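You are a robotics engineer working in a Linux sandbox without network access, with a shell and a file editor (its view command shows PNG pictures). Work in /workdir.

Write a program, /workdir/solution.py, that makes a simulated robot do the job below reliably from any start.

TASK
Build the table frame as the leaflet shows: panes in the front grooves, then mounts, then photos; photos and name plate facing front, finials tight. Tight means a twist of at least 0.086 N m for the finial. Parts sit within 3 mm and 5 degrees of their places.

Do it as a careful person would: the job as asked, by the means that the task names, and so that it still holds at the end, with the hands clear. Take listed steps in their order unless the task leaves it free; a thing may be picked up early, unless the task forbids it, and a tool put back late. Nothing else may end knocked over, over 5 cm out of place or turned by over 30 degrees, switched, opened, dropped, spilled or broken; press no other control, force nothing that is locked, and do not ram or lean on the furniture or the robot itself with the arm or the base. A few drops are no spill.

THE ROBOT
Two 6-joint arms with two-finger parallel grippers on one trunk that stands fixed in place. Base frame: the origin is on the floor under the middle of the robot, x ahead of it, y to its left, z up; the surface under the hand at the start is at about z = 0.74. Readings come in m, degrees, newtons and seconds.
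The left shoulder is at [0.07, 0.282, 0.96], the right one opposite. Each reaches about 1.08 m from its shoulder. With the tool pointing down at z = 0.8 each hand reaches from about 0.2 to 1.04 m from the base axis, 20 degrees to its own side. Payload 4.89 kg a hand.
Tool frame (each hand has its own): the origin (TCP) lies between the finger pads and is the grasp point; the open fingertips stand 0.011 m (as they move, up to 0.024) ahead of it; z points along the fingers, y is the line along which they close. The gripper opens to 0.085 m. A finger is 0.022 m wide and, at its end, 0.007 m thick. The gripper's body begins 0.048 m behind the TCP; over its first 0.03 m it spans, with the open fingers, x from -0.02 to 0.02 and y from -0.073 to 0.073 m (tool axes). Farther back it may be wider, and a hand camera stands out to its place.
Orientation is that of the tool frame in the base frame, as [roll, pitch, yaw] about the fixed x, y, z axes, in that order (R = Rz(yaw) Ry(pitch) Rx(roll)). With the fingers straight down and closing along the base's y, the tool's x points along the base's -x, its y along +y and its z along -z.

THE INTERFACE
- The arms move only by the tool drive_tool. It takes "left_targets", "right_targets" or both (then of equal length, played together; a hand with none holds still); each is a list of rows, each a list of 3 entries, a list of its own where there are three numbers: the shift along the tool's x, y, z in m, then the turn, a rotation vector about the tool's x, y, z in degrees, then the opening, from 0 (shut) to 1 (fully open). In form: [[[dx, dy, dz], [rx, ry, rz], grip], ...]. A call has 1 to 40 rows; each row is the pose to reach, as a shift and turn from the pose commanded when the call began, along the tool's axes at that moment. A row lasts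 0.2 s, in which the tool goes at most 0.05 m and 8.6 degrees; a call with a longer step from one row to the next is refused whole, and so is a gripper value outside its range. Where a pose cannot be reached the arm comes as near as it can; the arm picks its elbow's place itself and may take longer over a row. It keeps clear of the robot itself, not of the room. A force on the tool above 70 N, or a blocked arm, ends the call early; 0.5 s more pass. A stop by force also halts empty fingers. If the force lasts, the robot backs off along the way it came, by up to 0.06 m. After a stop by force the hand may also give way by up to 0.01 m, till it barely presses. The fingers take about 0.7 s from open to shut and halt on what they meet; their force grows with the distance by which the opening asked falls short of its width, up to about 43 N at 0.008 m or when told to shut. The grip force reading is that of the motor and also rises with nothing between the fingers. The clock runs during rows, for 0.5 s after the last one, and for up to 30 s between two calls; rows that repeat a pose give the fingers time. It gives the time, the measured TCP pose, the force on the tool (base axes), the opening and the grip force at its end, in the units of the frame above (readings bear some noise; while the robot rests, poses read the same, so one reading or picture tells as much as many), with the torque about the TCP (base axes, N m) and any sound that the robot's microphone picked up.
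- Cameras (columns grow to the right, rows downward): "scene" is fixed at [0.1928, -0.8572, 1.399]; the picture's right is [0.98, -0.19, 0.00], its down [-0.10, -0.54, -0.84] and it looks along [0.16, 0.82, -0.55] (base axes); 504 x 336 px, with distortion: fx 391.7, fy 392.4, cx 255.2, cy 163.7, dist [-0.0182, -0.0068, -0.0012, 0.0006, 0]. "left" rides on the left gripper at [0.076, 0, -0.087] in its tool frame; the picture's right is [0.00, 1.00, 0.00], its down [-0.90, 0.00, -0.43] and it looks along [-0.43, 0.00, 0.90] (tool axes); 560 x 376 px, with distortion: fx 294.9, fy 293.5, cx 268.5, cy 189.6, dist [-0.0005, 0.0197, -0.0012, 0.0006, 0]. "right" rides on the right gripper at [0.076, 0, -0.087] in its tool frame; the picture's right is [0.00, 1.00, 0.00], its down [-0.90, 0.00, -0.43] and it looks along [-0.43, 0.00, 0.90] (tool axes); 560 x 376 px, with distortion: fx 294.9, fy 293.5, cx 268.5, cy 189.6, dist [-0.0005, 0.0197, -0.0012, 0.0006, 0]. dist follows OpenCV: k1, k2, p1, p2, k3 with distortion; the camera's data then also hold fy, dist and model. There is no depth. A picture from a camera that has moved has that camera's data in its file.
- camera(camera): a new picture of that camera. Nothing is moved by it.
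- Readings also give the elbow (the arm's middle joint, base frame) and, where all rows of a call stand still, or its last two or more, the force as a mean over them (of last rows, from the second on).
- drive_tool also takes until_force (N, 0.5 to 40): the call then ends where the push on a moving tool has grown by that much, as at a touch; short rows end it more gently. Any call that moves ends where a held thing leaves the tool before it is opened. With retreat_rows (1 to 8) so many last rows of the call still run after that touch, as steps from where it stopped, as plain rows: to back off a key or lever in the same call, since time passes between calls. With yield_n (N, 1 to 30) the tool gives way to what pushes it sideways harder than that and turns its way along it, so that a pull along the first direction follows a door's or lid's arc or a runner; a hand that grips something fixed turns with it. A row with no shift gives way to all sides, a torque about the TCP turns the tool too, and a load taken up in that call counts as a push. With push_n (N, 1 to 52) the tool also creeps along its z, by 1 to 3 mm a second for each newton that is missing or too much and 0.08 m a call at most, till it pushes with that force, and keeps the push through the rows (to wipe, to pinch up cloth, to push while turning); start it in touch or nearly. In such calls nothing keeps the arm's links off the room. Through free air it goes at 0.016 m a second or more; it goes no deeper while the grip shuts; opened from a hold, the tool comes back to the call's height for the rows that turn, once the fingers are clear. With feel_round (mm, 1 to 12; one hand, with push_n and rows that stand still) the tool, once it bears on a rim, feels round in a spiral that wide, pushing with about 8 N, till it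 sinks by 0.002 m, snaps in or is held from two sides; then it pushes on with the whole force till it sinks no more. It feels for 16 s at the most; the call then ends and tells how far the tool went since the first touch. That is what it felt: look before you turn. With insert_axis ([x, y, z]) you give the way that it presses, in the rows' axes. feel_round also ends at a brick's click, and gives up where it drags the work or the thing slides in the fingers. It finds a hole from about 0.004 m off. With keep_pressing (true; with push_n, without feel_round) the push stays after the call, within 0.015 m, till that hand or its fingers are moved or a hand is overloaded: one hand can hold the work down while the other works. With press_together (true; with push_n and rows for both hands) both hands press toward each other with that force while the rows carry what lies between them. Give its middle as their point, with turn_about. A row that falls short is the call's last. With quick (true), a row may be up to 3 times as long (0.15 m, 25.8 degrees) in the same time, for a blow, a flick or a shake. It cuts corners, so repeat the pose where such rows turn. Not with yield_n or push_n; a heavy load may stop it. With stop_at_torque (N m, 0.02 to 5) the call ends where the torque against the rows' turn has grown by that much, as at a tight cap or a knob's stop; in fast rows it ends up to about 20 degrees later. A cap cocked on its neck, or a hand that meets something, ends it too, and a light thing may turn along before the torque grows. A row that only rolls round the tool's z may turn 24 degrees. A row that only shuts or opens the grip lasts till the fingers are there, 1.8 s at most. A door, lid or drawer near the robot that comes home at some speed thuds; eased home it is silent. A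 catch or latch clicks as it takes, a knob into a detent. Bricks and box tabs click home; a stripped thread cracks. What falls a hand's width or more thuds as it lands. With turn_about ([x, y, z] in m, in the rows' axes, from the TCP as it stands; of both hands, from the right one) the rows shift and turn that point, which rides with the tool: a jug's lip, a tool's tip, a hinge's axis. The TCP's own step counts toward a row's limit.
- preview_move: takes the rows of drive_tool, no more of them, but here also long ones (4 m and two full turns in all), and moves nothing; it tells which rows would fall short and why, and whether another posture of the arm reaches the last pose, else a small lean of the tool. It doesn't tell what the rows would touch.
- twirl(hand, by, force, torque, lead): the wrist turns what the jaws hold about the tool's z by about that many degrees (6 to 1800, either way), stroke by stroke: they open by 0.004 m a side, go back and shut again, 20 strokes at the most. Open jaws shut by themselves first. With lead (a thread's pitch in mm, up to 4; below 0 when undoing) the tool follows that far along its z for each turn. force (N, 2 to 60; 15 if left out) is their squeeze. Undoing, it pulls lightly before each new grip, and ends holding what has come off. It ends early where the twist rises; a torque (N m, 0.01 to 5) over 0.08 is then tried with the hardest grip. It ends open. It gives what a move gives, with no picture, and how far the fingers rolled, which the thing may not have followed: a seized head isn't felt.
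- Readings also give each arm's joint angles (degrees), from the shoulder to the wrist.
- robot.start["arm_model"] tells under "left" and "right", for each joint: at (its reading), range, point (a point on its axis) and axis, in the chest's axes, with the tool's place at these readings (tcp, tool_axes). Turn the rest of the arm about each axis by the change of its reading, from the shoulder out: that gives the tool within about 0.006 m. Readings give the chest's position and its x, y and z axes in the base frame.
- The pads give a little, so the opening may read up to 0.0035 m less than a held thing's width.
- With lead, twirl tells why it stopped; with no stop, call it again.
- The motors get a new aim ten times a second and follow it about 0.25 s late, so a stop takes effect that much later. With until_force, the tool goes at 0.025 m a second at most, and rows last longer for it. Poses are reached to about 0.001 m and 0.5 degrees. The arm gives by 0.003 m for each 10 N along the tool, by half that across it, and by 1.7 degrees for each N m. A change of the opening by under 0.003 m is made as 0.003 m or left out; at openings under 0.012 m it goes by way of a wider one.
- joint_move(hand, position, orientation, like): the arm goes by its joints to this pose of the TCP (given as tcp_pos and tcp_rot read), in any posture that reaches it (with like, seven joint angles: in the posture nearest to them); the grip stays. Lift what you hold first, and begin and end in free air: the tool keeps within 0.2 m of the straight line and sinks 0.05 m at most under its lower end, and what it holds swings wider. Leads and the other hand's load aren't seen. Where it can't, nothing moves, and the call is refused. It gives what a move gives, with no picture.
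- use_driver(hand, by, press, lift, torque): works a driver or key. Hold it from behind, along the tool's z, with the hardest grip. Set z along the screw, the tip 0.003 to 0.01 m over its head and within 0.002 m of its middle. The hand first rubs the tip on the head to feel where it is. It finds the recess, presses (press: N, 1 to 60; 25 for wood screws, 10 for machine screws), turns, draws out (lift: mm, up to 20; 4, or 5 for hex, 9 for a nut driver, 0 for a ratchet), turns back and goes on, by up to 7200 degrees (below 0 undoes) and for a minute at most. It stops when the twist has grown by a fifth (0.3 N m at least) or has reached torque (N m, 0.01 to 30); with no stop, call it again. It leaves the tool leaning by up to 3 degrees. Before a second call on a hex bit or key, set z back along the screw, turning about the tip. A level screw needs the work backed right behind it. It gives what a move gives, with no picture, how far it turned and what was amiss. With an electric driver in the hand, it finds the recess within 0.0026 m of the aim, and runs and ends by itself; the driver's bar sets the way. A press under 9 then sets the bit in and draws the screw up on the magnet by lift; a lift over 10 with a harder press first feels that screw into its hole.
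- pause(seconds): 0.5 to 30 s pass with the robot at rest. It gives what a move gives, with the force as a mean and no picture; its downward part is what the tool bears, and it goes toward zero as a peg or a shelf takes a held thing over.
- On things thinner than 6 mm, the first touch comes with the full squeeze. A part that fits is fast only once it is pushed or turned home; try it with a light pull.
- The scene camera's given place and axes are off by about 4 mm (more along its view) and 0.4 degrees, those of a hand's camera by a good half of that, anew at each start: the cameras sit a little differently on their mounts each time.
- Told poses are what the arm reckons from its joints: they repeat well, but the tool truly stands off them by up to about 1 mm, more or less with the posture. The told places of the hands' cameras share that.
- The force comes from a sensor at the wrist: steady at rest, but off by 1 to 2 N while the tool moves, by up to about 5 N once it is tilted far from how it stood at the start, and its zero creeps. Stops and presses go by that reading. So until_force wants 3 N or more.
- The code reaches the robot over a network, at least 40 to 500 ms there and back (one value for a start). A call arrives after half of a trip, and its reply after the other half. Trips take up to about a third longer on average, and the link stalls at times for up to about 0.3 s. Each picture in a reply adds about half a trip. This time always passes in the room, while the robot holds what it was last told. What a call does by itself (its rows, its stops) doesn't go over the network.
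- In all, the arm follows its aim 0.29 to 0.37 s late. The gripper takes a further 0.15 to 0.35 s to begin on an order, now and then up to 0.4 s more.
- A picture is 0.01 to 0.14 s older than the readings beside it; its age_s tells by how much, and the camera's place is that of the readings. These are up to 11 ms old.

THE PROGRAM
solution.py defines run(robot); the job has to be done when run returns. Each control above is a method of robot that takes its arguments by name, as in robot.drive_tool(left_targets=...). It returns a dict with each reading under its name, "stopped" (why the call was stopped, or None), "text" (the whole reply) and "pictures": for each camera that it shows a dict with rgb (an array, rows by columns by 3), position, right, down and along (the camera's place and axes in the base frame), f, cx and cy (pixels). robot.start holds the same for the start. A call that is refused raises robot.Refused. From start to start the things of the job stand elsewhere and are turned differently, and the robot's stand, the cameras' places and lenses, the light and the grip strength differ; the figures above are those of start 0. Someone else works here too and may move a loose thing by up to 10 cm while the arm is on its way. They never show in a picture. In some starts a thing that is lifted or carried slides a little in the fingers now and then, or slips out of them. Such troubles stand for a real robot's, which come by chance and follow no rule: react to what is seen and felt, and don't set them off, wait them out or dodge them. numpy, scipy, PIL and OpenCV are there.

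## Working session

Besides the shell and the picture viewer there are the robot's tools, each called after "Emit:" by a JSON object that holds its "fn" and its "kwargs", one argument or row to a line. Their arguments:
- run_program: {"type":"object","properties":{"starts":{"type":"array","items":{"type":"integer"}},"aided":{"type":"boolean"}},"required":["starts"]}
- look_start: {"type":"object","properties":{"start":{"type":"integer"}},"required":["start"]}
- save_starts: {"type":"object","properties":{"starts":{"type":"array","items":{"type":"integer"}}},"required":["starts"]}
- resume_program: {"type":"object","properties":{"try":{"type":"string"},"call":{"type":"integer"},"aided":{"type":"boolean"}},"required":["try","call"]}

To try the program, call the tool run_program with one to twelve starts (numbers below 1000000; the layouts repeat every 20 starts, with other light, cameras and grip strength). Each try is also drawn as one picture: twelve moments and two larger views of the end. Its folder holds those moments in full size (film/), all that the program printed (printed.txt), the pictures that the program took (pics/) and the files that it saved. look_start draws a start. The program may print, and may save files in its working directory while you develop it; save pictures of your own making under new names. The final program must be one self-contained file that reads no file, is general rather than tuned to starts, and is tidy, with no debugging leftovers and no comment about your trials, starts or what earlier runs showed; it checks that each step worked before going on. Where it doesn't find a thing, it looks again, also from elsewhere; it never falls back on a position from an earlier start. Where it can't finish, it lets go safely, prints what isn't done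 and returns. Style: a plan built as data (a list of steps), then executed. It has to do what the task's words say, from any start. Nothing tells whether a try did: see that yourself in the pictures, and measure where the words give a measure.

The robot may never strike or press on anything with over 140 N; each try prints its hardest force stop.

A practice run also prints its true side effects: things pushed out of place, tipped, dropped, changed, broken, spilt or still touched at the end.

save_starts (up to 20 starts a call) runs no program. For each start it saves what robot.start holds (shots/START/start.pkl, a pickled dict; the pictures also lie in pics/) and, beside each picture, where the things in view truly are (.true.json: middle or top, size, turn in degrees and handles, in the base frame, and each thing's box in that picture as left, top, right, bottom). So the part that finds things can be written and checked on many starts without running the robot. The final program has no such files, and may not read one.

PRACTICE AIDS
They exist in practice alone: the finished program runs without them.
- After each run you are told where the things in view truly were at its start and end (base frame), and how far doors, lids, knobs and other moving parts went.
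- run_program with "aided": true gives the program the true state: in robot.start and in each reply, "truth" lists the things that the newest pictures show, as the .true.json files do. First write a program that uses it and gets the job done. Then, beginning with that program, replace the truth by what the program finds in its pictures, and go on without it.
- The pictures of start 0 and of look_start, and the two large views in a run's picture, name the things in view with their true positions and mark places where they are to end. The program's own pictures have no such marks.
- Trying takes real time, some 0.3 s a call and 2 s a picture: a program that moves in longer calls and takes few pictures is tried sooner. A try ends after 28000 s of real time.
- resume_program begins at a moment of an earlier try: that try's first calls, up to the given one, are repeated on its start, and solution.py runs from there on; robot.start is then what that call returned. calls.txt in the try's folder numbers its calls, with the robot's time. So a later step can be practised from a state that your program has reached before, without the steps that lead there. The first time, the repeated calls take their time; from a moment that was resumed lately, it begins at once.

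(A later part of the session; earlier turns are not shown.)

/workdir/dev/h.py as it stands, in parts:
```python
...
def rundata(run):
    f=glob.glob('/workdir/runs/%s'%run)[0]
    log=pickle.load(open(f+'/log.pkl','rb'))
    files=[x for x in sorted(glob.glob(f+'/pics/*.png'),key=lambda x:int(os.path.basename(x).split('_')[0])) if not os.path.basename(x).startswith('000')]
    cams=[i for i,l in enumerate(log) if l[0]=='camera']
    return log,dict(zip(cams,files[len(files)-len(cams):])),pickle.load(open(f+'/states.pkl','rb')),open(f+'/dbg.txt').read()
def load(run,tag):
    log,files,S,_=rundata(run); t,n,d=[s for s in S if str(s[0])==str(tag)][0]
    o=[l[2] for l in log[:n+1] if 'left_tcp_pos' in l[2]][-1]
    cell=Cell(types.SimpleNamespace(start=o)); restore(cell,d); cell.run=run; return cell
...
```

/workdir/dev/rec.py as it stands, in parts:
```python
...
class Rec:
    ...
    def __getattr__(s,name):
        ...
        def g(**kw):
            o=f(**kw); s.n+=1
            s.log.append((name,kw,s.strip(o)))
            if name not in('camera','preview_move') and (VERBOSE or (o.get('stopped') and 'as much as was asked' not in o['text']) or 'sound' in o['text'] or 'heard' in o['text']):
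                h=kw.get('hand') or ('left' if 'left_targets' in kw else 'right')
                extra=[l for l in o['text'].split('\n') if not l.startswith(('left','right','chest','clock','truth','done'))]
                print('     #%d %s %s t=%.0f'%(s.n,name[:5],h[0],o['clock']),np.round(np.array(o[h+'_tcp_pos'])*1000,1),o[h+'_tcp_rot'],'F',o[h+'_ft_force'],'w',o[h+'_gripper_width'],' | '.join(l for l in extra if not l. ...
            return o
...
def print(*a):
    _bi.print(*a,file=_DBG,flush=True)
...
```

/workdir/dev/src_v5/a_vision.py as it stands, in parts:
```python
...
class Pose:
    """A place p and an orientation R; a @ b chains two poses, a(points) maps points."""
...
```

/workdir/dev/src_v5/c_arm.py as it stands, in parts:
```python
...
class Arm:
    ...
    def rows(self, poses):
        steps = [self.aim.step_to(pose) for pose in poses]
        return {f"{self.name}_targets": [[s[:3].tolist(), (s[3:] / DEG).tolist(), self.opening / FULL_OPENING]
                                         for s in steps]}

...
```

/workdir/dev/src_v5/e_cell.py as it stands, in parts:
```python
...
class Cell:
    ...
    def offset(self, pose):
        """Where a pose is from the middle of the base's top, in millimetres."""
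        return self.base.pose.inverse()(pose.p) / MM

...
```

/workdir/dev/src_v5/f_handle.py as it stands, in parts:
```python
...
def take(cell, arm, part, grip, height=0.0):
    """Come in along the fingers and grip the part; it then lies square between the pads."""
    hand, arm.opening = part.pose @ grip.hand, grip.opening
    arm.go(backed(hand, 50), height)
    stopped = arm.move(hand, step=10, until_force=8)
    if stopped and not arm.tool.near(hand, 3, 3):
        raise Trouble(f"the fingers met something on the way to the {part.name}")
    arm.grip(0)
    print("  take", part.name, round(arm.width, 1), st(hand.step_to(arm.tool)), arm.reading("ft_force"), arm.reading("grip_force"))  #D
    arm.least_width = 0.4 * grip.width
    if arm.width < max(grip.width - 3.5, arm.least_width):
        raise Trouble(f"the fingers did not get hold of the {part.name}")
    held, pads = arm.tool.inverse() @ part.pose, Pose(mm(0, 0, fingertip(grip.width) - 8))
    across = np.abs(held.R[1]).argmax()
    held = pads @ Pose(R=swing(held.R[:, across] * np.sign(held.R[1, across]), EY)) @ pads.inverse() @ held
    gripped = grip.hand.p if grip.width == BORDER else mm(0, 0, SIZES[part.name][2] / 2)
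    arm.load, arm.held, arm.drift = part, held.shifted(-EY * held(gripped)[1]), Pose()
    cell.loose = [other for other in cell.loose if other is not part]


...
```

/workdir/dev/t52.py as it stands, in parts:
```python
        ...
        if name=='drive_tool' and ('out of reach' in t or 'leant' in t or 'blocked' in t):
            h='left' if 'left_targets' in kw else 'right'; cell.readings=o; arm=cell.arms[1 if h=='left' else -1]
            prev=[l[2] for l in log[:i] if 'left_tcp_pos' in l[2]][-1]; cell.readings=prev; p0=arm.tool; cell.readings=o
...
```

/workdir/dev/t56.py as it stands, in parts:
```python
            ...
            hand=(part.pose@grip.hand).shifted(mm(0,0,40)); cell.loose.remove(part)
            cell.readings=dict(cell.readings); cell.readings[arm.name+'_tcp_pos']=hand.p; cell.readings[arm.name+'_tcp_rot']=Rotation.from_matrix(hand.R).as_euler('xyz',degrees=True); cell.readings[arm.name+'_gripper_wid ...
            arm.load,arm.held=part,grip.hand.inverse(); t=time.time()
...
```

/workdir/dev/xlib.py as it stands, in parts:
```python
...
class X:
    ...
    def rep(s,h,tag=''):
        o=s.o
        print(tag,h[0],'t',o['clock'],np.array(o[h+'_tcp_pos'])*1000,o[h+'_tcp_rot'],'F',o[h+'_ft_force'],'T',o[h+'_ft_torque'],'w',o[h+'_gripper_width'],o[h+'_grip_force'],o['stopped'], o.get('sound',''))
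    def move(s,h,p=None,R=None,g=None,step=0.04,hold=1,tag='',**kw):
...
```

Emit:
{"fn": "run_program", "kwargs": {
  "starts": [208,209,210,211,212,213,214,215]
}}

```text
start 208: the program ran to its end; ended at 1879 s after 665 calls; force stops 0; side effects: none; picture: runs/023_start208/film.png
truly, at the start (base frame, m): end post middle [0.317, 0.2, 0.835], turned -90.0 degrees; double grooved post middle [0.417, 0.2, 0.835], turned -90.0 degrees; double grooved post middle [0.417, -0.3, 0.835], turned -90.0 degrees; end post middle [0.317, -0.3, 0.835], turned -90.0 degrees; small pane middle [0.302, 0.315, 0.815], turned -90.0 degrees; small window mount middle [0.562, 0.315, 0.815], turned -90.0 degrees; hill photo middle [0.417, -0.422, 0.815], turned -90.0 degrees; small pane middle [0.387, 0.315, 0.815], turned -90.0 degrees; small window mount middle [0.562, 0.195, 0.815], turned -90.0 degrees; boat photo middle [0.532, -0.408, 0.815], turned -90.0 degrees; small pane middle [0.472, 0.315, 0.815], turned -90.0 degrees; small window mount middle [0.562, -0.29, 0.815], turned -90.0 degrees; sunset photo middle [0.302, -0.408, 0.815], turned -90.0 degrees; top rail middle [0.342, 0.001, 0.758], turned -92.0 degrees; name plate middle [0.299, -0.05, 0.767], turned -90.0 degrees; finial middle [0.299, 0.09, 0.765], turned -90.0 degrees
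truly, at the end (base frame, m): end post middle [0.463, 0.102, 0.845], turned -91.0 degrees; double grooved post middle [0.462, 0.0, 0.845], turned -91.0 degrees; double grooved post middle [0.462, -0.101, 0.845], turned -91.0 degrees; end post middle [0.462, -0.202, 0.845], turned 89.0 degrees; small pane middle [0.455, -0.152, 0.845], turned -90.0 degrees; small window mount middle [0.462, -0.152, 0.845], turned -90.0 degrees; hill photo middle [0.469, 0.052, 0.845], turned -90.0 degrees; small pane middle [0.455, -0.051, 0.845], turned -90.0 degrees; boat photo middle [0.469, -0.05, 0.845], turned -90.0 degrees; small pane middle [0.456, 0.051, 0.845], turned -90.0 degrees; small window mount middle [0.462, -0.05, 0.845], turned -90.0 degrees; sunset photo middle [0.469, -0.152, 0.845], turned -90.0 degrees; top rail middle [0.463, -0.05, 0.916], turned -90.0 degrees; name plate middle [0.436, -0.05, 0.788], turned -90.0 degrees; finial middle [0.463, 0.102, 0.935], turned -56.0 degrees; finial middle [0.462, 0.0, 0.935], turned -60.0 degrees

start 209: the program ran to its end; ended at 1907 s after 674 calls; force stops 0; side effects: none; picture: runs/023_start209/film.png
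truly, at the start (base frame, m): end post middle [0.317, 0.2, 0.835], turned -90.0 degrees; double grooved post middle [0.417, 0.2, 0.835], turned -90.0 degrees; double grooved post middle [0.417, -0.3, 0.835], turned -90.0 degrees; end post middle [0.317, -0.3, 0.835], turned -90.0 degrees; small pane middle [0.302, 0.315, 0.815], turned -90.0 degrees; small window mount middle [0.562, 0.315, 0.815], turned -90.0 degrees; hill photo middle [0.417, -0.422, 0.815], turned -90.0 degrees; small pane middle [0.387, 0.315, 0.815], turned -90.0 degrees; small window mount middle [0.562, 0.195, 0.815], turned -90.0 degrees; boat photo middle [0.532, -0.408, 0.815], turned -90.0 degrees; small pane middle [0.472, 0.315, 0.815], turned -90.0 degrees; small window mount middle [0.562, -0.29, 0.815], turned -90.0 degrees; sunset photo middle [0.302, -0.408, 0.815], turned -90.0 degrees; top rail middle [0.359, -0.05, 0.758], turned -90.0 degrees; name plate middle [0.299, -0.05, 0.767], turned -90.0 degrees; finial middle [0.286, 0.136, 0.762], turned -13.0 degrees
truly, at the end (base frame, m): end post middle [0.462, 0.102, 0.845], turned -92.0 degrees; double grooved post middle [0.462, 0.001, 0.845], turned -91.0 degrees; double grooved post middle [0.462, -0.101, 0.845], turned -92.0 degrees; end post middle [0.462, -0.202, 0.845], turned 88.0 degrees; small pane middle [0.456, -0.152, 0.845], turned -90.0 degrees; small window mount middle [0.462, -0.152, 0.845], turned -90.0 degrees; hill photo middle [0.469, 0.051, 0.845], turned -90.0 degrees; small pane middle [0.455, -0.051, 0.845], turned -90.0 degrees; small window mount middle [0.463, 0.052, 0.845], turned -90.0 degrees; boat photo middle [0.468, -0.051, 0.845], turned -90.0 degrees; small pane middle [0.456,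 0.052, 0.845], turned -90.0 degrees; small window mount middle [0.462, -0.051, 0.845], turned -90.0 degrees; sunset photo middle [0.469, -0.152, 0.845], turned -90.0 degrees; top rail middle [0.462, -0.05, 0.916], turned -90.0 degrees; name plate middle [0.434, -0.05, 0.788], turned -90.0 degrees; finial middle [0.462, 0.102, 0.935], turned 105.0 degrees

start 210: the program ran to its end; ended at 1757 s after 562 calls; force stops 0; side effects: none; picture: runs/023_start210/film.png
truly, at the start (base frame, m): end post middle [0.317, 0.2, 0.835], turned -90.0 degrees; double grooved post middle [0.417, 0.2, 0.835], turned -90.0 degrees; double grooved post middle [0.417, -0.3, 0.835], turned -90.0 degrees; end post middle [0.317, -0.3, 0.835], turned -90.0 degrees; small pane middle [0.302, 0.315, 0.815], turned -90.0 degrees; small window mount middle [0.562, 0.315, 0.815], turned -90.0 degrees; hill photo middle [0.417, -0.422, 0.815], turned -90.0 degrees; small pane middle [0.387, 0.315, 0.815], turned -90.0 degrees; small window mount middle [0.562, 0.195, 0.815], turned -90.0 degrees; boat photo middle [0.532, -0.408, 0.815], turned -90.0 degrees; small pane middle [0.472, 0.315, 0.815], turned -90.0 degrees; small window mount middle [0.562, -0.29, 0.815], turned -90.0 degrees; sunset photo middle [0.302, -0.408, 0.815], turned -90.0 degrees; top rail middle [0.359, -0.05, 0.758], turned -90.0 degrees; name plate middle [0.299, -0.05, 0.767], turned -90.0 degrees; finial middle [0.311, 0.14, 0.762], turned 92.0 degrees
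truly, at the end (base frame, m): end post middle [0.462, 0.102, 0.845], turned -92.0 degrees; double grooved post middle [0.462, 0.0, 0.845], turned -92.0 degrees; double grooved post middle [0.462, -0.101, 0.845], turned -92.0 degrees; end post middle [0.462, -0.202, 0.845], turned 88.0 degrees; small pane middle [0.456, -0.151, 0.845], turned -89.0 degrees; small window mount middle [0.462, -0.152, 0.845], turned -90.0 degrees; hill photo middle [0.469, 0.051, 0.845], turned -90.0 degrees; small pane middle [0.455, -0.05, 0.845], turned -90.0 degrees; small window mount middle [0.462, 0.052, 0.845], turned -90.0 degrees; boat photo middle [0.469, -0.051, 0.845], turned -90.0 degrees; small pane middle [0.456, 0.052, 0.845], turned -90.0 degrees; small window mount middle [0.462, -0.05, 0.845], turned -89.0 degrees; sunset photo middle [0.469, -0.152, 0.845], turned -90.0 degrees; top rail middle [0.462, -0.05, 0.916], turned -90.0 degrees; name plate middle [0.434, -0.05, 0.788], turned -90.0 degrees; finial middle [0.462, 0.102, 0.935], turned 127.0 degrees

start 211: the program ran to its end; ended at 1868 s after 647 calls; force stops 0; side effects: none; picture: runs/023_start211/film.png
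truly, at the start (base frame, m): end post middle [0.317, 0.25, 0.835], turned -90.0 degrees; double grooved post middle [0.417, 0.25, 0.835], turned -90.0 degrees; double grooved post middle [0.417, -0.25, 0.835], turned -90.0 degrees; end post middle [0.317, -0.25, 0.835], turned -90.0 degrees; small pane middle [0.302, 0.365, 0.815], turned -90.0 degrees; small window mount middle [0.562, 0.365, 0.815], turned -90.0 degrees; hill photo middle [0.417, -0.372, 0.815], turned -90.0 degrees; small pane middle [0.387, 0.365, 0.815], turned -90.0 degrees; small window mount middle [0.562, 0.245, 0.815], turned -90.0 degrees; boat photo middle [0.532, -0.358, 0.815], turned -90.0 degrees; small pane middle [0.472, 0.365, 0.815], turned -90.0 degrees; small window mount middle [0.562, -0.24, 0.815], turned -90.0 degrees; sunset photo middle [0.302, -0.358, 0.815], turned -90.0 degrees; top rail middle [0.378, -0.042, 0.758], turned -87.0 degrees; name plate middle [0.299, 0.0, 0.767], turned -90.0 degrees; finial middle [0.288, 0.207, 0.762], turned -151.0 degrees
truly, at the end (base frame, m): end post middle [0.462, 0.152, 0.845], turned -92.0 degrees; double grooved post middle [0.462, -0.051, 0.845], turned -92.0 degrees; double grooved post middle [0.462, 0.05, 0.845], turned -92.0 degrees; end post middle [0.463, -0.152, 0.845], turned 89.0 degrees; small pane middle [0.455, -0.102, 0.845], turned -89.0 degrees; small window mount middle [0.462, -0.102, 0.845], turned -89.0 degrees; hill photo middle [0.469, 0.101, 0.845], turned -90.0 degrees; small pane middle [0.456, 0.001, 0.845], turned -89.0 degrees; small window mount middle [0.463, 0.102, 0.845], turned -90.0 degrees; boat photo middle [0.469, 0.0, 0.845], turned -89.0 degrees; small pane middle [0.455, 0.101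, 0.845], turned -90.0 degrees; small window mount middle [0.462, 0.0, 0.845], turned -89.0 degrees; sunset photo middle [0.469, -0.102, 0.845], turned -89.0 degrees; top rail middle [0.463, 0.0, 0.916], turned -90.0 degrees; name plate middle [0.434, 0.0, 0.788], turned -90.0 degrees; finial middle [0.462, 0.152, 0.935], turned 131.0 degrees

start 212: the program ran to its end; ended at 1963 s after 640 calls; force stops 0; side effects: none; picture: runs/023_start212/film.png
truly, at the start (base frame, m): end post middle [0.317, 0.2, 0.835], turned -90.0 degrees; double grooved post middle [0.417, 0.2, 0.835], turned -90.0 degrees; double grooved post middle [0.417, -0.3, 0.835], turned -90.0 degrees; end post middle [0.317, -0.3, 0.835], turned -90.0 degrees; small pane middle [0.302, 0.315, 0.815], turned -90.0 degrees; small window mount middle [0.562, 0.315, 0.815], turned -90.0 degrees; hill photo middle [0.417, -0.422, 0.815], turned -90.0 degrees; small pane middle [0.387, 0.315, 0.815], turned -90.0 degrees; small window mount middle [0.562, 0.195, 0.815], turned -90.0 degrees; boat photo middle [0.532, -0.408, 0.815], turned -90.0 degrees; small pane middle [0.472, 0.315, 0.815], turned -90.0 degrees; small window mount middle [0.562, -0.29, 0.815], turned -90.0 degrees; sunset photo middle [0.302, -0.408, 0.815], turned -90.0 degrees; top rail middle [0.359, -0.05, 0.758], turned -90.0 degrees; name plate middle [0.299, -0.05, 0.767], turned -90.0 degrees; finial middle [0.299, 0.09, 0.765], turned -90.0 degrees
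truly, at the end (base frame, m): end post middle [0.462, 0.101, 0.845], turned -92.0 degrees; double grooved post middle [0.462, 0.0, 0.845], turned -92.0 degrees; double grooved post middle [0.462, -0.101, 0.845], turned -92.0 degrees; end post middle [0.462, -0.202, 0.845], turned 88.0 degrees; small pane middle [0.455, -0.152, 0.845], turned -89.0 degrees; small window mount middle [0.462, -0.152, 0.845], turned -90.0 degrees; hill photo middle [0.469, 0.051, 0.845], turned -90.0 degrees; small pane middle [0.456, -0.05, 0.845], turned -90.0 degrees; small window mount middle [0.463, 0.05, 0.845], turned -90.0 degrees; boat photo middle [0.468, -0.051, 0.845], turned -90.0 degrees; small pane middle [0.456, 0.051, 0.845], turned -90.0 degrees; small window mount middle [0.462, -0.051, 0.845], turned -89.0 degrees; sunset photo middle [0.468, -0.152, 0.845], turned -90.0 degrees; top rail middle [0.462, -0.05, 0.916], turned -90.0 degrees; name plate middle [0.434, -0.05, 0.788], turned -91.0 degrees; finial middle [0.462, 0.0, 0.935], turned -60.0 degrees

start 213: the program ran to its end; ended at 1891 s after 604 calls; force stops 0; side effects: none; picture: runs/023_start213/film.png
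truly, at the start (base frame, m): double grooved post middle [0.417, 0.2, 0.835], turned -90.0 degrees; double grooved post middle [0.417, -0.3, 0.835], turned -90.0 degrees; end post middle [0.317, -0.3, 0.835], turned -90.0 degrees; small window mount middle [0.562, 0.315, 0.815], turned -90.0 degrees; hill photo middle [0.417, -0.422, 0.815], turned -90.0 degrees; small window mount middle [0.562, 0.195, 0.815], turned -90.0 degrees; boat photo middle [0.532, -0.408, 0.815], turned -90.0 degrees; small pane middle [0.472, 0.315, 0.815], turned -90.0 degrees; small window mount middle [0.562, -0.29, 0.815], turned -90.0 degrees; sunset photo middle [0.302, -0.408, 0.815], turned -90.0 degrees; top rail middle [0.359, -0.05, 0.758], turned -90.0 degrees; name plate middle [0.299, -0.05, 0.767], turned -90.0 degrees; finial middle [0.299, 0.09, 0.765], turned -90.0 degrees; finial middle [0.281, 0.035, 0.762], turned 59.0 degrees; finial middle [0.292, -0.135, 0.762], turned -45.0 degrees; finial middle [0.28, -0.172, 0.762], turned 92.0 degrees
truly, at the end (base frame, m): end post middle [0.462, 0.102, 0.845], turned -91.0 degrees; double grooved post middle [0.462, 0.0, 0.845], turned -91.0 degrees; double grooved post middle [0.462, -0.101, 0.845], turned -90.0 degrees; end post middle [0.462, -0.203, 0.845], turned 89.0 degrees; small pane middle [0.456, -0.152, 0.846], turned -90.0 degrees; small window mount middle [0.463, -0.152, 0.846], turned -90.0 degrees; hill photo middle [0.468, 0.051, 0.845], turned -90.0 degrees; small pane middle [0.455, -0.05, 0.845], turned -90.0 degrees; small window mount middle [0.462, 0.052, 0.845], turned -90.0 degrees; boat photo middle [0.468, -0.05, 0.845], turned -90.0 degrees; small pane middle [0.455, 0.052, 0.845],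 turned -90.0 degrees; small window mount middle [0.462, -0.05, 0.845], turned -90.0 degrees; sunset photo middle [0.469, -0.152, 0.846], turned -90.0 degrees; top rail middle [0.462, -0.051, 0.916], turned -90.0 degrees; name plate middle [0.434, -0.05, 0.788], turned -90.0 degrees; finial middle [0.462, 0.0, 0.935], turned -61.0 degrees

start 214: the program ran to its end; ended at 2037 s after 748 calls; force stops 0; side effects: none; picture: runs/023_start214/film.png
truly, at the start (base frame, m): end post middle [0.317, 0.2, 0.835], turned -90.0 degrees; double grooved post middle [0.417, 0.2, 0.835], turned -90.0 degrees; double grooved post middle [0.417, -0.3, 0.835], turned -90.0 degrees; end post middle [0.317, -0.3, 0.835], turned -90.0 degrees; small pane middle [0.302, 0.315, 0.815], turned -90.0 degrees; small window mount middle [0.562, 0.315, 0.815], turned -90.0 degrees; hill photo middle [0.417, -0.422, 0.815], turned -90.0 degrees; small pane middle [0.387, 0.315, 0.815], turned -90.0 degrees; small window mount middle [0.562, 0.195, 0.815], turned -90.0 degrees; boat photo middle [0.532, -0.408, 0.815], turned -90.0 degrees; small pane middle [0.472, 0.315, 0.815], turned -90.0 degrees; small window mount middle [0.562, -0.29, 0.815], turned -90.0 degrees; sunset photo middle [0.302, -0.408, 0.815], turned -90.0 degrees; top rail middle [0.359, -0.05, 0.758], turned -90.0 degrees; name plate middle [0.299, -0.05, 0.767], turned -90.0 degrees; finial middle [0.299, 0.09, 0.765], turned -90.0 degrees
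truly, at the end (base frame, m): end post middle [0.462, 0.102, 0.845], turned -92.0 degrees; double grooved post middle [0.462, 0.0, 0.845], turned -92.0 degrees; double grooved post middle [0.462, -0.101, 0.845], turned -91.0 degrees; end post middle [0.462, -0.202, 0.845], turned 88.0 degrees; small pane middle [0.456, -0.152, 0.846], turned -90.0 degrees; small window mount middle [0.462, -0.152, 0.845], turned -90.0 degrees; hill photo middle [0.469, 0.05, 0.845], turned -90.0 degrees; small pane middle [0.456, -0.05, 0.845], turned -90.0 degrees; small window mount middle [0.462, 0.052, 0.845], turned -90.0 degrees; boat photo middle [0.469, -0.051, 0.845], turned -90.0 degrees; small pane middle [0.456, 0.05, 0.845], turned -90.0 degrees; small window mount middle [0.462, -0.051, 0.845], turned -90.0 degrees; sunset photo middle [0.469, -0.152, 0.845], turned -90.0 degrees; top rail middle [0.462, -0.05, 0.916], turned -90.0 degrees; name plate middle [0.434, -0.05, 0.788], turned -90.0 degrees; finial middle [0.462, 0.0, 0.935], turned -71.0 degrees

start 215: the program ran to its end; ended at 1710 s after 584 calls; force stops 0; side effects: none; picture: runs/023_start215/film.png
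truly, at the start (base frame, m): end post middle [0.317, 0.15, 0.835], turned -90.0 degrees; double grooved post middle [0.417, 0.15, 0.835], turned -90.0 degrees; double grooved post middle [0.417, -0.35, 0.835], turned -90.0 degrees; end post middle [0.317, -0.35, 0.835], turned -90.0 degrees; small pane middle [0.302, 0.265, 0.815], turned -90.0 degrees; small window mount middle [0.562, 0.265, 0.815], turned -90.0 degrees; hill photo middle [0.417, -0.472, 0.815], turned -90.0 degrees; small pane middle [0.387, 0.265, 0.815], turned -90.0 degrees; small window mount middle [0.562, 0.145, 0.815], turned -90.0 degrees; boat photo middle [0.532, -0.458, 0.815], turned -90.0 degrees; small pane middle [0.472, 0.265, 0.815], turned -90.0 degrees; small window mount middle [0.562, -0.34, 0.815], turned -90.0 degrees; sunset photo middle [0.302, -0.458, 0.815], turned -90.0 degrees; top rail middle [0.359, -0.1, 0.758], turned -90.0 degrees; name plate middle [0.299, -0.1, 0.767], turned -90.0 degrees; finial middle [0.297, 0.09, 0.762], turned 98.0 degrees
truly, at the end (base frame, m): end post middle [0.462, 0.052, 0.845], turned -92.0 degrees; double grooved post middle [0.462, -0.049, 0.845], turned -92.0 degrees; double grooved post middle [0.462, -0.15, 0.845], turned -93.0 degrees; end post middle [0.462, -0.252, 0.845], turned 88.0 degrees; small pane middle [0.456, -0.2, 0.845], turned -90.0 degrees; small window mount middle [0.462, -0.201, 0.845], turned -90.0 degrees; hill photo middle [0.468, 0.001, 0.845], turned -90.0 degrees; small pane middle [0.455, -0.099, 0.845], turned -89.0 degrees; small window mount middle [0.462, 0.001, 0.845], turned -90.0 degrees; boat photo middle [0.468, -0.1, 0.845], turned -89.0 degrees; small pane middle [0.456, 0.002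, 0.845], turned -90.0 degrees; small window mount middle [0.462, -0.099, 0.845], turned -89.0 degrees; sunset photo middle [0.469, -0.201, 0.845], turned -90.0 degrees; top rail middle [0.462, -0.099, 0.916], turned -90.0 degrees; name plate middle [0.434, -0.1, 0.788], turned -90.0 degrees; finial middle [0.462, 0.052, 0.935], turned 102.0 degrees
```

```bash
cd /workdir; grep -nE "UNDONE|Stopping|GAVE|Traceback|^[a-z ]+ [0-9]: " runs/023*/dbg.txt | cut -c1-190; for f in runs/023*/dbg.txt; do echo $f; grep -A14 "STEP name plate" $f | cut -c1-170; done
```

```text
runs/023_start208/dbg.txt:242:name plate 1: the name plate does not sit right
runs/023_start208/dbg.txt:246:UNDONE []
runs/023_start209/dbg.txt:84:mount 2: the mount slipped out of the fingers
runs/023_start209/dbg.txt:142:rail 1: the rail slipped out of the fingers
runs/023_start209/dbg.txt:239:UNDONE []
runs/023_start210/dbg.txt:202:UNDONE []
runs/023_start211/dbg.txt:9:double post 3: the double post slipped out of the fingers
runs/023_start211/dbg.txt:17:double post 3: the double post slipped out of the fingers
runs/023_start211/dbg.txt:228:UNDONE []
runs/023_start212/dbg.txt:150:finial 1: the fingers did not get hold of the finial
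runs/023_start212/dbg.txt:225:UNDONE []
runs/023_start213/dbg.txt:221:UNDONE []
runs/023_start214/dbg.txt:78:mount 1: the mount slipped out of the fingers
runs/023_start214/dbg.txt:131:pane 3: the pane slipped out of the fingers
runs/023_start214/dbg.txt:139:pane 3: the pane slipped out of the fingers
runs/023_start214/dbg.txt:208:finial 3: the finial slipped out of the fingers
runs/023_start214/dbg.txt:270:UNDONE []
runs/023_start215/dbg.txt:210:UNDONE []
runs/023_start208/dbg.txt
STEP name plate 0 557
  inspect name plate 0.8 [-163.1    -0.48  -29.85] [-0.09 -0.58 -0.13  0.   -0.    0.03]
  room 3.0 left [ -6.24   0.    31.45   0.   158.     0.  ] (85, 70) [ 0.37  0.   -0.93]
  take name plate 70.0 [-0.7   0.23  0.16  0.1  -0.3  -0.01] [ 0.9 -1.5  1.6] 27.8
  watch 0.95 [ 0.53  0.08  0.3   0.06 -0.64 -0.03] 70.0 570
  steady 0 False [ 0.03 -0.02 -0.57  0.16 -0.09  0.1 ]
  probe (0, 0) True [ 0.23 -0.07  8.33  0.06 -0.09  0.06] [ 0.6 -1.6  1.9]
  watch 0.94 [ 0.01  0.09 -0.08  0.05 -0.55 -0.04] 70.0 577
  steady 0 False [-0.21  0.   -0.19 -0.19 -0.08 -0.03]
  probe (0, 0) True [-0.31 -0.14  8.81 -0.1  -0.08  0.01] [ 1.5 -1.1  2.2]
  watch 0.94 [-0.16 -0.08  0.07 -0.03 -0.23  0.02] 70.0 584
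  steady 0 True [ 0.34 -0.26  8.42 -0.05  0.13  0.1 ]
  probe (0.5, 0) True [ 0.84 -0.26 20.42 -0.05  0.13  0.1 ] [ 0.6 -1.8  1. ]
  watch 0.95 [-0.14  0.03  0.13  0.04 -0.2  -0.04] 70.0 590
  steady 0 False [ 0.04 -0.09 -0.09 -0.1   0.01 -0.01]
runs/023_start209/dbg.txt
STEP name plate 0 645
  inspect name plate 0.88 [-162.76   -0.24  -29.68] [ 0.12 -0.1   0.16  0.   -0.    0.04]
  room 3.0 right [ -6.24   0.    31.45   0.   158.     0.  ] (85, 70) [ 0.37  0.   -0.93]
  take name plate 69.9 [ 0.08  0.35 -0.64 -0.19 -0.3   0.02] [ 0.2 -0.2  0.9] 33.4
  watch 0.96 [ 0.28  0.01 -0.02 -0.08 -0.81  0.12] 69.9 658
  steady 1 False [ 0.35  0.05 -0.24 -0.19  0.19  0.15]
  probe (0, 0) False [ 0.55  0.05  1.76 -0.19  0.19  0.15] [ 0.8 -0.4  0.4]
  lower [ 0.2  -0.3  -0.33  0.09  0.09  0.16] [ 0.8 -0.3  1.2]
  confirm name plate 0.79 [-0.13 -0.67  0.19 -0.65 -0.12 -0.28] 670 1894.3
UNDONE []
runs/023_start210/dbg.txt
STEP name plate 0 534
  inspect name plate 0.74 [-163.38   -0.85  -29.76] [-0.28 -0.7   0.24 -0.   -0.    0.34]
  room 3.0 right [ -6.24   0.    31.45   0.   158.     0.  ] (85, 70) [ 0.37  0.   -0.93]
  take name plate 70.0 [-0.77  0.42  0.15 -0.37  0.1  -0.17] [0.8 0.4 3.7] 34.4
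  watch 0.93 [ 0.14  0.06 -0.14  0.01 -0.48  0.01] 70.0 547
  steady 0 False [-0.21 -0.37 -0.38 -0.26 -0.04 -0.01]
  probe (0, 0) False [-0.02 -0.17  1.42 -0.26 -0.04 -0.01] [ 0.1 -0.1  0.2]
  lower [-0.12 -0.07  0.12 -0.26 -0.04 -0.01] [ 0.4 -0.3  1. ]
  confirm name plate 0.72 [-0.19 -0.27 -0.46 -0.15  0.08 -0.34] 558 1743.1
UNDONE []
runs/023_start211/dbg.txt
STEP name plate 0 619
  inspect name plate 0.85 [-162.8    -0.18  -29.74] [ 0.21 -0.09  0.29 -0.   -0.   -0.02]
  room 3.0 right [ -6.24   0.    31.45   0.   158.     0.  ] (85, 70) [ 0.37 -0.   -0.93]
  take name plate 69.9 [ 0.21 -0.32  0.09  0.07  0.   -0.08] [0.3 0.1 0.5] 33.7
  watch 0.93 [ 0.23  0.22 -0.47  0.19 -0.28 -0.03] 69.9 632
  steady 0 False [ 0.29  0.22  0.51 -0.04 -0.3  -0.11]
  probe (0, 0) False [ 0.4   0.31  2.91 -0.04 -0.3  -0.11] [0.4 0.1 0.6]
  lower [ 0.3   0.1  -0.69 -0.04 -0.3  -0.11] [ 0.5 -0.6  1.3]
  confirm name plate 0.73 [ 0.06 -0.13 -0.43 -0.31  0.1  -0.14] 643 1855.1
UNDONE []
runs/023_start212/dbg.txt
STEP name plate 0 612
  inspect name plate 0.79 [-162.92   -0.5   -29.96] [ 0.16 -0.46 -0.22  0.   -0.    0.08]
  room 3.0 right [ -6.24   0.    31.45   0.   158.     0.  ] (85, 70) [ 0.37  0.   -0.93]
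  take name plate 70.1 [ 0.34 -0.19  0.28 -0.25 -0.1  -0.13] [-0.8  1.4 -0.1] 40.6
  watch 0.94 [ 0.13  0.06  0.39 -0.02 -0.59  0.01] 70.1 625
  steady 0 False [ 0.1  -0.38  0.07  0.06 -0.26 -0.26]
  probe (0, 0) False [ 0.2  -0.08  2.17  0.06 -0.26 -0.26] [-1.1  1.3 -0.3]
  lower [ 0.39  0.17 -0.23  0.16 -0.26 -0.22] [-0.8  1.3  0.3]
  confirm name plate 0.78 [-0.21 -0.18 -0.34  0.1  -0.04 -0.39] 636 1949.8
UNDONE []
runs/023_start213/dbg.txt
STEP name plate 0 575
  inspect name plate 0.85 [-163.34   -0.3   -29.56] [-0.19 -0.59  0.16 -0.    0.   -0.34]
  room 3.0 left [ -6.24   0.    31.45   0.   158.     0.  ] (85, 70) [ 0.37 -0.   -0.93]
  take name plate 69.9 [ 0.04  0.11 -0.99 -0.11 -0.3  -0.02] [-1.6  1.1  3.6] 38.9
  watch 0.95 [ 0.78 -0.08 -0.12 -0.05 -0.74  0.02] 69.9 588
  steady 1 False [ 0.43 -0.16 -0.4   0.18 -0.15 -0.07]
  probe (0, 0) False [ 0.43  0.13  1.9   0.18 -0.15 -0.07] [-1.3  1.2 -0.9]
  lower [-0.01  0.02 -0.19 -0.   -0.25 -0.04] [-1.   1.  -0.1]
  confirm name plate 0.85 [-0.05 -0.21  1.01 -0.03 -0.03  0.16] 600 1877.2
UNDONE []
runs/023_start214/dbg.txt
STEP name plate 0 718
  inspect name plate 0.8 [-163.07   -0.44  -29.83] [-0.14 -0.68  0.08  0.   -0.   -0.18]
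  room 3.0 left [ -6.24   0.    31.45   0.   158.     0.  ] (85, 70) [ 0.37 -0.   -0.93]
  take name plate 69.9 [ 0.13  0.4  -0.72 -0.24  0.2   0.14] [ 0.5  0.  -0.2] 24.2
  watch 0.95 [ 0.26 -0.17  0.16 -0.09 -0.78  0.05] 69.9 731
  steady 2 False [-0.07  0.19  0.71 -0.09 -0.06  0.06]
  probe (0, 0) False [ 0.13  0.29  2.51 -0.09 -0.06  0.06] [ 1.4  0.7 -0.8]
  lower [ 0.33 -0.06 -0.09 -0.   -0.06  0.1 ] [0.8 0.2 0.2]
  confirm name plate 0.77 [ 0.33 -0.06 -0.43 -0.24  0.07  0.13] 744 2024.7
UNDONE []
runs/023_start215/dbg.txt
STEP name plate 0 554
  inspect name plate 0.73 [-162.61   -0.22  -29.51] [ 0.36 -0.11  0.28  0.   -0.   -0.07]
  room 3.0 right [ -6.24   0.    31.45   0.   158.     0.  ] (85, 70) [ 0.37  0.   -0.93]
  take name plate 70.0 [ 0.18 -0.96  0.29  0.25  0.1   0.11] [-0.8  1.   0.4] 19.5
  watch 0.93 [ 0.75  0.1  -0.09  0.02 -0.49  0.01] 70.0 567
  steady 2 False [ 0.26 -0.04  0.83 -0.18 -0.11  0.11]
  probe (0, 0) False [ 0.36  0.11  3.03 -0.18 -0.11  0.21] [-0.7  1.   0.1]
  lower [ 0.27  0.26  0.46  0.1  -0.31  0.12] [-0.3  1.1  0.6]
  confirm name plate 0.82 [-0.23 -0.    0.97 -0.02 -0.08  0.18] 580 1697.8
UNDONE []
```

```bash
cd /workdir && sed -n '/STEP name plate/,$p' runs/023_start208/dbg.txt | cut -c1-200; echo; sed -n '/STEP name plate/,$p' runs/018_start120/dbg.txt | cut -c1-200; cat dev/t43.py dev/m.py
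```

```text
STEP name plate 0 557
  inspect name plate 0.8 [-163.1    -0.48  -29.85] [-0.09 -0.58 -0.13  0.   -0.    0.03]
  room 3.0 left [ -6.24   0.    31.45   0.   158.     0.  ] (85, 70) [ 0.37  0.   -0.93]
  take name plate 70.0 [-0.7   0.23  0.16  0.1  -0.3  -0.01] [ 0.9 -1.5  1.6] 27.8
  watch 0.95 [ 0.53  0.08  0.3   0.06 -0.64 -0.03] 70.0 570
  steady 0 False [ 0.03 -0.02 -0.57  0.16 -0.09  0.1 ]
  probe (0, 0) True [ 0.23 -0.07  8.33  0.06 -0.09  0.06] [ 0.6 -1.6  1.9]
  watch 0.94 [ 0.01  0.09 -0.08  0.05 -0.55 -0.04] 70.0 577
  steady 0 False [-0.21  0.   -0.19 -0.19 -0.08 -0.03]
  probe (0, 0) True [-0.31 -0.14  8.81 -0.1  -0.08  0.01] [ 1.5 -1.1  2.2]
  watch 0.94 [-0.16 -0.08  0.07 -0.03 -0.23  0.02] 70.0 584
  steady 0 True [ 0.34 -0.26  8.42 -0.05  0.13  0.1 ]
  probe (0.5, 0) True [ 0.84 -0.26 20.42 -0.05  0.13  0.1 ] [ 0.6 -1.8  1. ]
  watch 0.95 [-0.14  0.03  0.13  0.04 -0.2  -0.04] 70.0 590
  steady 0 False [ 0.04 -0.09 -0.09 -0.1   0.01 -0.01]
  probe (-0.5, 0) True [-1.16 -0.34  8.61 -0.01  0.01 -0.07] [ 0.8 -1.8  2. ]
  watch 0.94 [ 0.05 -0.04  0.01 -0.04 -0.    0.02] 70.0 597
  steady 0 True [ 1.16  0.22  8.59 -0.12 -0.05  0.01]
  probe (0, 0.8) True [ 1.16  1.02 20.59 -0.12 -0.05  0.01] [-0.2 -1.9  2. ]
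  watch 0.95 [-0.23 -0.15  0.1  -0.02 -0.23  0.01] 70.0 603
  steady 0 True [-0.36  0.    8.99  0.43  0.07  0.03]
  probe (0, -0.8) True [-0.36 -0.8  20.99  0.43  0.07  0.03] [ 0.1 -0.9  2.1]
  watch 0.94 [ 0.12  0.11 -0.09  0.04  0.08 -0.04] 70.0 609
  steady 0 True [-0.49  0.19  8.71  0.    0.19  0.04]
  probe (1, 0) True [ 0.51  0.19 20.71  0.    0.19  0.04] [ 0.2 -1.4  1.7]
  watch 0.96 [ 0.16  0.05 -0.01 -0.03 -0.    0.  ] 70.0 615
  steady 1 False [ 0.13  0.07  0.14 -0.16 -0.14 -0.  ]
  probe (-1, 0) True [-0.82  0.02  8.85 -0.07 -0.24 -0.07] [ 1.2 -1.5  1.7]
  watch 0.95 [ 0.11  0.   -0.07  0.    0.1  -0.01] 70.0 623
  steady 0 False [ 0.02 -0.17 -0.12 -0.09 -0.01 -0.01]
  probe (0, 0) False [ 0.51 -0.07  1.87 -0.09 -0.01 -0.01] [ 0.3 -1.3  1.2]
  lower [ 0.26 -0.32 -0.12  0.01 -0.11 -0.08] [ 1.1 -1.5  2.2]
  confirm name plate 0.71 [-1.12 -0.09  0.69  0.25  8.75 -0.04] 634 1816.3
name plate 1: the name plate does not sit right
  VIEWS 'name plate' [640, 642, 644, 646, 648, 651, 653, 655, 657, 659, 661]
  guess 0.77 [ 0.48 -0.38 -1.46 -0.18 -0.42 -0.11]
  sought name plate [-27.52  -0.38 -10.46] [-0.18 -0.42 -0.12] True
UNDONE []

STEP name plate 0 543
  inspect name plate 0.81 [-162.59    0.43  -29.97] [ 0.45  0.72 -0.1  -0.   -0.   -0.34]
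  room 3.0 right [ -6.24   0.    31.45   0.   158.     0.  ] (85, 70) [ 0.37 -0.   -0.93]
  take name plate 70.0 [-0.24 -0.55 -0.31 -0.09 -0.1  -0.23] [ 0.  -1.   0.6] 23.0
  watch 0.92 [-0.09  0.06  0.28 -0.02 -0.81  0.03] 70.0 556
  steady 2 False [-0.28  0.06  0.02 -0.19 -0.16 -0.31]
  probe (0, 0) True [-0.19  0.06  8.92 -0.19 -0.16 -0.31] [-1.1 -0.6  0.8]
  watch 0.95 [-0.19  0.06  0.17  0.08 -0.4  -0.04] 70.0 565
  steady 0 False [ 0.16 -0.09 -0.17  0.15 -0.08  0.16]
  probe (0, 0) False [ 0.05 -0.19  2.33  0.15 -0.08  0.16] [-0.7 -0.1  0.3]
  lower [-0.05 -0.05  0.13  0.05 -0.08  0.13] [-0.1 -0.2  0.8]
  confirm name plate 0.57 [ 0.38  0.03  3.52  0.05  0.15 -0.09] 576 1702.7
name plate 1: the name plate does not sit right
  VIEWS 'name plate' [582, 584, 586, 588, 590, 593, 595, 597, 599, 601, 603]
  guess 0.61 [ 0.68 -0.19  1.19  0.37 -1.94  0.03]
  sought name plate [-27.32  -0.19  -7.81] [ 0.37 -1.94  0.03] True
UNDONE []
exec(open('/workdir/dev/h.py').read())
import re,time
for run in sys.argv[1:]:
    log,files,S,dbg=rundata(run)
    m=re.findall(r'confirm name plate (\S+) \[(.*?)\] (\d+)',dbg)
    if not m: continue
    call=int(m[0][2]); cell=load(run,17)
    cs=[c for c in sorted(files) if c<=call][-2:]
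    ps=[pic(cell,c) for c in cs]
    fit(ps,cell.frame,{p.slack:spread(0.7,0.08) for p in ps},[],reaches=(2,1.2,0.9))
    seat=seat_for(cell,'name plate',0)
    part=Part('name plate',seat)
    share = settle(part, ps, spread(1, [0.5, 0.5, 1.5]), cell.frame, misfits(part.name))
    print(run,m[0][0],round(share,2),st(seat.step_to(part.pose)))
    if run=='018_start120':
        ps=[pic(cell,c) for c in [582, 584, 586, 588, 590, 593, 595, 597, 599, 601, 603]]
        fit(ps, cell.frame, {p.slack: spread(0.5, 0.05) for p in ps})
        part=Part('name plate',seat); part.home=[p for p in cell.loose if p.name=='name plate'][0].pose
        f=cell.find_upright(part,ps,seat); print(f and st(seat.step_to(f.pose)))
import sys,glob,os,pickle,cv2,numpy as np
run=sys.argv[1]; out=sys.argv[2]; calls=sys.argv[3:]
f='/workdir/runs/'+run
log=pickle.load(open(f+'/log.pkl','rb'))
files=[x for x in sorted(glob.glob(f+'/pics/*.png'),key=lambda x:int(os.path.basename(x).split('_')[0])) if not os.path.basename(x).startswith('000')]
cams=[i for i,l in enumerate(log) if l[0]=='camera']; F=dict(zip(cams,files[len(files)-len(cams):]))
ims=[]
for c in calls:
    crop=None
    if ':' in c: c,*crop=c.split(':'); crop=list(map(int,crop))
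    c=min(F,key=lambda k:abs(k-int(c))); im=cv2.imread(F[c])
    if crop: x,y,r=crop; im=im[max(y-r*2//3,0):y+r*2//3,max(x-r,0):x+r]
    im=cv2.resize(im,(560,376),interpolation=cv2.INTER_CUBIC); cv2.putText(im,str(c),(5,20),0,0.7,(0,255,255),2); ims.append(im)
n=3 if len(ims)>4 else 2
while len(ims)%n: ims.append(ims[0]*0)
cv2.imwrite(out,np.vstack([np.hstack(ims[i:i+n]) for i in range(0,len(ims),n)]))
```

```bash
cd /workdir && cat > dev/t57.py <<'EOF'
exec(open('/workdir/dev/h.py').read())
run=sys.argv[1]; a,b=map(int,sys.argv[2:4])
log,files,S,dbg=rundata(run); cell=load(run,'survey')
for i in range(a,b+1):
    name,kw,o=log[i]
    if name=='camera': print(i,'camera',kw['camera']); continue
    h='left' if 'left_targets' in kw or kw.get('hand')=='left' else 'right'
    rows=kw.get(h+'_targets',[])
    extra=[l for l in o['text'].split('\n') if not l.startswith(('left','right','chest','clock','truth','done','stops so far'))]
    print(i,h[0],len(rows),kw.get('until_force'),cell.offset(Pose(o[h+'_tcp_pos'])).round(1),o[h+'_tcp_rot'],'F',o[h+'_ft_force'],'T',o[h+'_ft_torque'],'w',o[h+'_gripper_width'],' | '.join(extra).replace('; the commanded pose is now the measured one','')[:150])
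EOF
python3 dev/t57.py 023_start208 562 636; python3 dev/m.py 023_start208 v/a.png 620 622 631 634
```

```text
562 camera left
563 l 14 None [-187.1    0.1   48.1] [-179.9, 22.3, -179.8] F [1.1, -1.0, 1.5] T [0.08, 0.22, 0.03] w 0.0853 
564 l 6 8 [-168.5   -0.5    1.5] [-179.9, 22.2, -179.9] F [1.2, -1.3, 1.9] T [0.1, 0.24, 0.06] w 0.0853 
565 l 2 None [-168.6   -0.3    1.7] [-179.9, 22.3, -179.9] F [0.9, -1.5, 1.6] T [0.1, 0.18, 0.06] w 0.07 
566 l 5 None [-168.6   -0.1   41.7] [-180.0, 22.2, -179.9] F [0.8, -1.2, 0.9] T [0.12, 0.16, 0.04] w 0.07 
567 l 7 None [-33.6   0.1  43.6] [-179.9, 22.3, -179.9] F [1.0, -1.1, 1.0] T [0.09, 0.19, 0.03] w 0.07 
568 camera left
569 r 13 None [ -80.8 -165.5  122.5] [-179.9, 34.9, -109.9] F [-0.9, -0.9, 0.1] T [0.11, -0.04, -0.07] w 0.0853 
570 camera right
571 l 2 None [-33.4   0.1  44.5] [179.9, 21.8, -179.9] F [0.9, -1.4, 0.2] T [0.13, 0.14, 0.05] w 0.07 
572 l 4 4 [-34.1  -0.1  34.8] [179.9, 21.8, -179.9] F [0.5, -1.5, 0.6] T [0.13, 0.12, 0.04] w 0.07 
573 l 11 4 [-33.9  -0.1  31.7] [180.0, 21.8, -179.9] F [0.6, -1.6, 1.9] T [0.08, 0.1, 0.05] w 0.07 stopped in row 7 (left hand): the force on the tool changed by as much as was asked; the commanded pose now lies on the row's line, as far along as th
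574 l 4 None [-33.9  -0.   44.6] [179.9, 21.8, -179.9] F [0.5, -1.0, 0.5] T [0.08, 0.1, 0.02] w 0.07 
575 camera left
576 r 2 None [ -81.8 -165.1  122.9] [-179.8, 34.9, -109.9] F [-0.9, -1.1, 0.0] T [0.17, -0.04, -0.07] w 0.0853 
577 camera right
578 l 2 None [-33.7  -0.   44.6] [-179.7, 21.1, -179.8] F [0.7, -1.2, 0.4] T [0.1, 0.12, 0.04] w 0.07 
579 l 4 4 [-33.7  -0.   35. ] [-179.7, 21.2, -179.8] F [1.2, -1.1, 0.8] T [0.09, 0.22, 0.04] w 0.07 
580 l 12 4 [-33.8  -0.2  32. ] [-179.8, 21.2, -179.8] F [1.5, -1.1, 2.2] T [0.13, 0.23, 0.02] w 0.07 stopped in row 8 (left hand): the force on the tool changed by as much as was asked; the commanded pose now lies on the row's line, as far along as th
581 l 4 None [-33.7  -0.1  44.2] [-179.7, 21.2, -179.8] F [0.6, -1.2, 0.4] T [0.13, 0.11, 0.04] w 0.07 
582 camera left
583 r 2 None [ -81.7 -165.1  122.9] [-179.8, 34.9, -109.9] F [-0.8, -0.8, 0.2] T [0.11, -0.03, -0.08] w 0.0853 
584 camera right
585 l 2 None [-32.7  -0.2  44.2] [-179.8, 20.7, -179.8] F [0.6, -1.5, 0.1] T [0.14, 0.08, 0.03] w 0.07 
586 l 4 4 [-32.4  -0.3  43.8] [-179.9, 20.8, -179.8] F [0.6, -1.8, 1.0] T [0.19, 0.14, 0.08] w 0.07 stopped in row 3 (left hand): the force on the tool changed by as much as was asked; the commanded pose now lies on the row's line, as far along as th
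587 l 2 None [-32.4  -0.4  43.9] [-179.8, 20.7, -179.8] F [0.4, -2.1, 1.3] T [0.22, 0.11, 0.06] w 0.07 
588 camera left
589 r 2 None [ -81.8 -165.1  122.9] [-179.8, 34.9, -109.9] F [-0.9, -0.9, 0.3] T [0.12, -0.03, -0.08] w 0.0853 
590 camera right
591 l 2 None [-33.3  -0.4  43.6] [-179.8, 20.7, -179.8] F [0.7, -1.0, 0.6] T [0.09, 0.16, 0.02] w 0.07 
592 l 4 4 [-33.4  -0.1  35.1] [-179.8, 20.7, -179.8] F [1.0, -1.6, 1.3] T [0.17, 0.22, 0.06] w 0.07 
593 l 11 4 [-34.1  -0.4  31.8] [-179.9, 20.7, -179.9] F [0.8, -1.8, 2.0] T [0.21, 0.13, 0.07] w 0.07 stopped in row 7 (left hand): the force on the tool changed by as much as was asked; the commanded pose now lies on the row's line, as far along as th
594 l 4 None [-33.2  -0.5  44. ] [-179.8, 20.7, -179.8] F [0.4, -1.7, 0.4] T [0.18, 0.1, 0.07] w 0.07 
595 camera left
596 r 2 None [ -81.7 -165.1  122.9] [-179.8, 34.9, -109.9] F [-1.0, -0.7, 0.1] T [0.1, -0.04, -0.11] w 0.0853 
597 camera right
598 l 2 None [-32.    1.   44.4] [-179.8, 20.7, -179.8] F [1.1, -1.2, 0.3] T [0.11, 0.18, 0.04] w 0.07 
599 l 4 4 [-31.9   0.9  43.8] [-179.8, 20.8, -179.8] F [-0.2, -1.9, 2.0] T [0.21, 0.04, 0.04] w 0.07 stopped in row 2 (left hand): the force on the tool changed by as much as was asked; the commanded pose now lies on the row's line, as far along as th
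600 l 2 None [-32.5   1.2  44.5] [-179.8, 20.7, -179.8] F [0.9, -2.0, 0.9] T [0.22, 0.17, 0.08] w 0.07 
601 camera left
602 r 2 None [ -81.7 -165.1  122.9] [-179.8, 34.9, -109.9] F [-1.0, -0.9, 0.0] T [0.15, -0.05, -0.09] w 0.0853 
603 camera right
604 l 2 None [-33.   -0.8  44. ] [179.5, 20.3, 179.9] F [0.0, -1.7, 1.4] T [0.15, 0.03, 0.02] w 0.07 
605 l 4 4 [-32.9  -0.9  43.9] [179.6, 20.4, -180.0] F [0.1, -0.9, 2.1] T [0.04, 0.05, 0.01] w 0.07 stopped in row 3 (left hand): the force on the tool changed by as much as was asked; the commanded pose now lies on the row's line, as far along as th
606 l 2 None [-32.9  -0.9  43.9] [179.6, 20.4, -180.0] F [0.5, -0.8, 1.3] T [0.04, 0.13, 0.01] w 0.07 
607 camera left
608 r 2 None [ -81.8 -165.1  122.9] [-179.8, 34.9, -109.9] F [-1.1, -1.1, 0.2] T [0.14, -0.05, -0.09] w 0.0853 
609 camera right
610 l 2 None [-32.6   0.3  44. ] [180.0, 20.3, -179.9] F [0.5, -1.4, 1.2] T [0.13, 0.12, 0.03] w 0.07 
611 l 4 4 [-32.3   0.1  43.9] [-179.9, 20.4, -179.8] F [0.2, -1.4, 1.7] T [0.13, 0.05, 0.03] w 0.07 stopped in row 3 (left hand): the force on the tool changed by as much as was asked; the commanded pose now lies on the row's line, as far along as th
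612 l 2 None [-32.2   0.1  44. ] [-179.9, 20.3, -179.9] F [0.0, -0.9, 1.2] T [0.1, 0.06, 0.03] w 0.07 
613 camera left
614 r 2 None [ -81.8 -165.1  122.9] [-179.8, 34.9, -109.9] F [-1.2, -1.2, 0.1] T [0.16, -0.07, -0.1] w 0.0853 
615 camera right
616 l 2 None [-33.8   0.4  44.1] [-179.8, 20.8, -179.8] F [0.8, -1.2, 0.8] T [0.14, 0.16, 0.04] w 0.07 
617 l 4 4 [-33.7   0.5  34.8] [-179.8, 20.7, -179.8] F [0.7, -1.5, 0.6] T [0.14, 0.15, 0.05] w 0.07 
618 l 5 None [-33.7   0.1  35.1] [-179.8, 20.7, -179.8] F [0.5, -1.4, 1.2] T [0.13, 0.13, 0.04] w 0.07 
619 l 11 4 [-33.7  -0.   31.8] [-179.9, 20.8, -179.9] F [1.2, -1.5, 1.7] T [0.16, 0.16, 0.03] w 0.07 stopped in row 7 (left hand): the force on the tool changed by as much as was asked; the commanded pose now lies on the row's line, as far along as th
620 l 4 None [-33.6  -0.1  43.6] [-179.8, 20.7, -179.8] F [1.0, -1.2, 0.2] T [0.12, 0.17, 0.02] w 0.07 
621 camera left
622 r 2 None [ -81.7 -165.1  122.9] [-179.8, 34.9, -109.9] F [-1.0, -0.8, 0.2] T [0.1, -0.04, -0.09] w 0.0853 
623 camera right
624 l 2 None [-32.8  -0.2  44.3] [-179.8, 20.7, -179.8] F [1.4, -1.4, 0.3] T [0.14, 0.22, 0.04] w 0.07 
625 l 4 4 [-33.   -0.3  35. ] [-179.8, 20.7, -179.8] F [1.6, -1.0, 1.2] T [0.07, 0.28, 0.01] w 0.07 
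626 l 11 4 [-32.5  -0.2  25. ] [-179.8, 20.7, -179.8] F [0.3, -1.3, 1.2] T [0.13, 0.14, 0.05] w 0.07 
627 l 2 8 [-32.5  -0.3  25. ] [-179.8, 20.7, -179.8] F [0.4, -1.4, 1.6] T [0.14, 0.16, 0.04] w 0.07 
628 l 9 6 [-32.8  -0.5  23. ] [-179.9, 20.8, -179.9] F [1.1, -1.5, 2.2] T [0.14, 0.17, 0.05] w 0.07 stopped in row 7 (left hand): the force on the tool changed by as much as was asked; the commanded pose now lies on the row's line, as far along as th
629 l 2 None [-32.8  -0.5  23. ] [-179.9, 20.8, -179.9] F [0.6, -1.2, 1.5] T [0.12, 0.16, 0.05] w 0.0848 
630 l 5 None [-53.7  -0.   79.3] [-179.9, 20.8, -179.9] F [1.1, -0.9, 1.4] T [0.07, 0.23, 0.0] w 0.0848 
631 l 2 None [-53.6  -0.   79.2] [-179.9, 20.8, -179.9] F [1.1, -0.7, 1.4] T [0.05, 0.23, 0.0] w 0.0848 
632 camera left
633 r 2 None [ -81.8 -165.1  122.9] [-179.8, 34.9, -109.9] F [-1.2, -0.8, 0.2] T [0.1, -0.06, -0.1] w 0.0853 
634 camera right
635 l 6 None [-71.2   0.2 125.5] [-179.9, 20.8, -179.9] F [0.6, -0.8, 1.0] T [0.08, 0.13, 0.0] w 0.0848 
636 l 21 None [-41.  500.  338.8] [-179.5, -0.2, 134.8] F [-0.9, -0.4, -0.2] T [0.02, -0.15, 0.0] w 0.0848 
```

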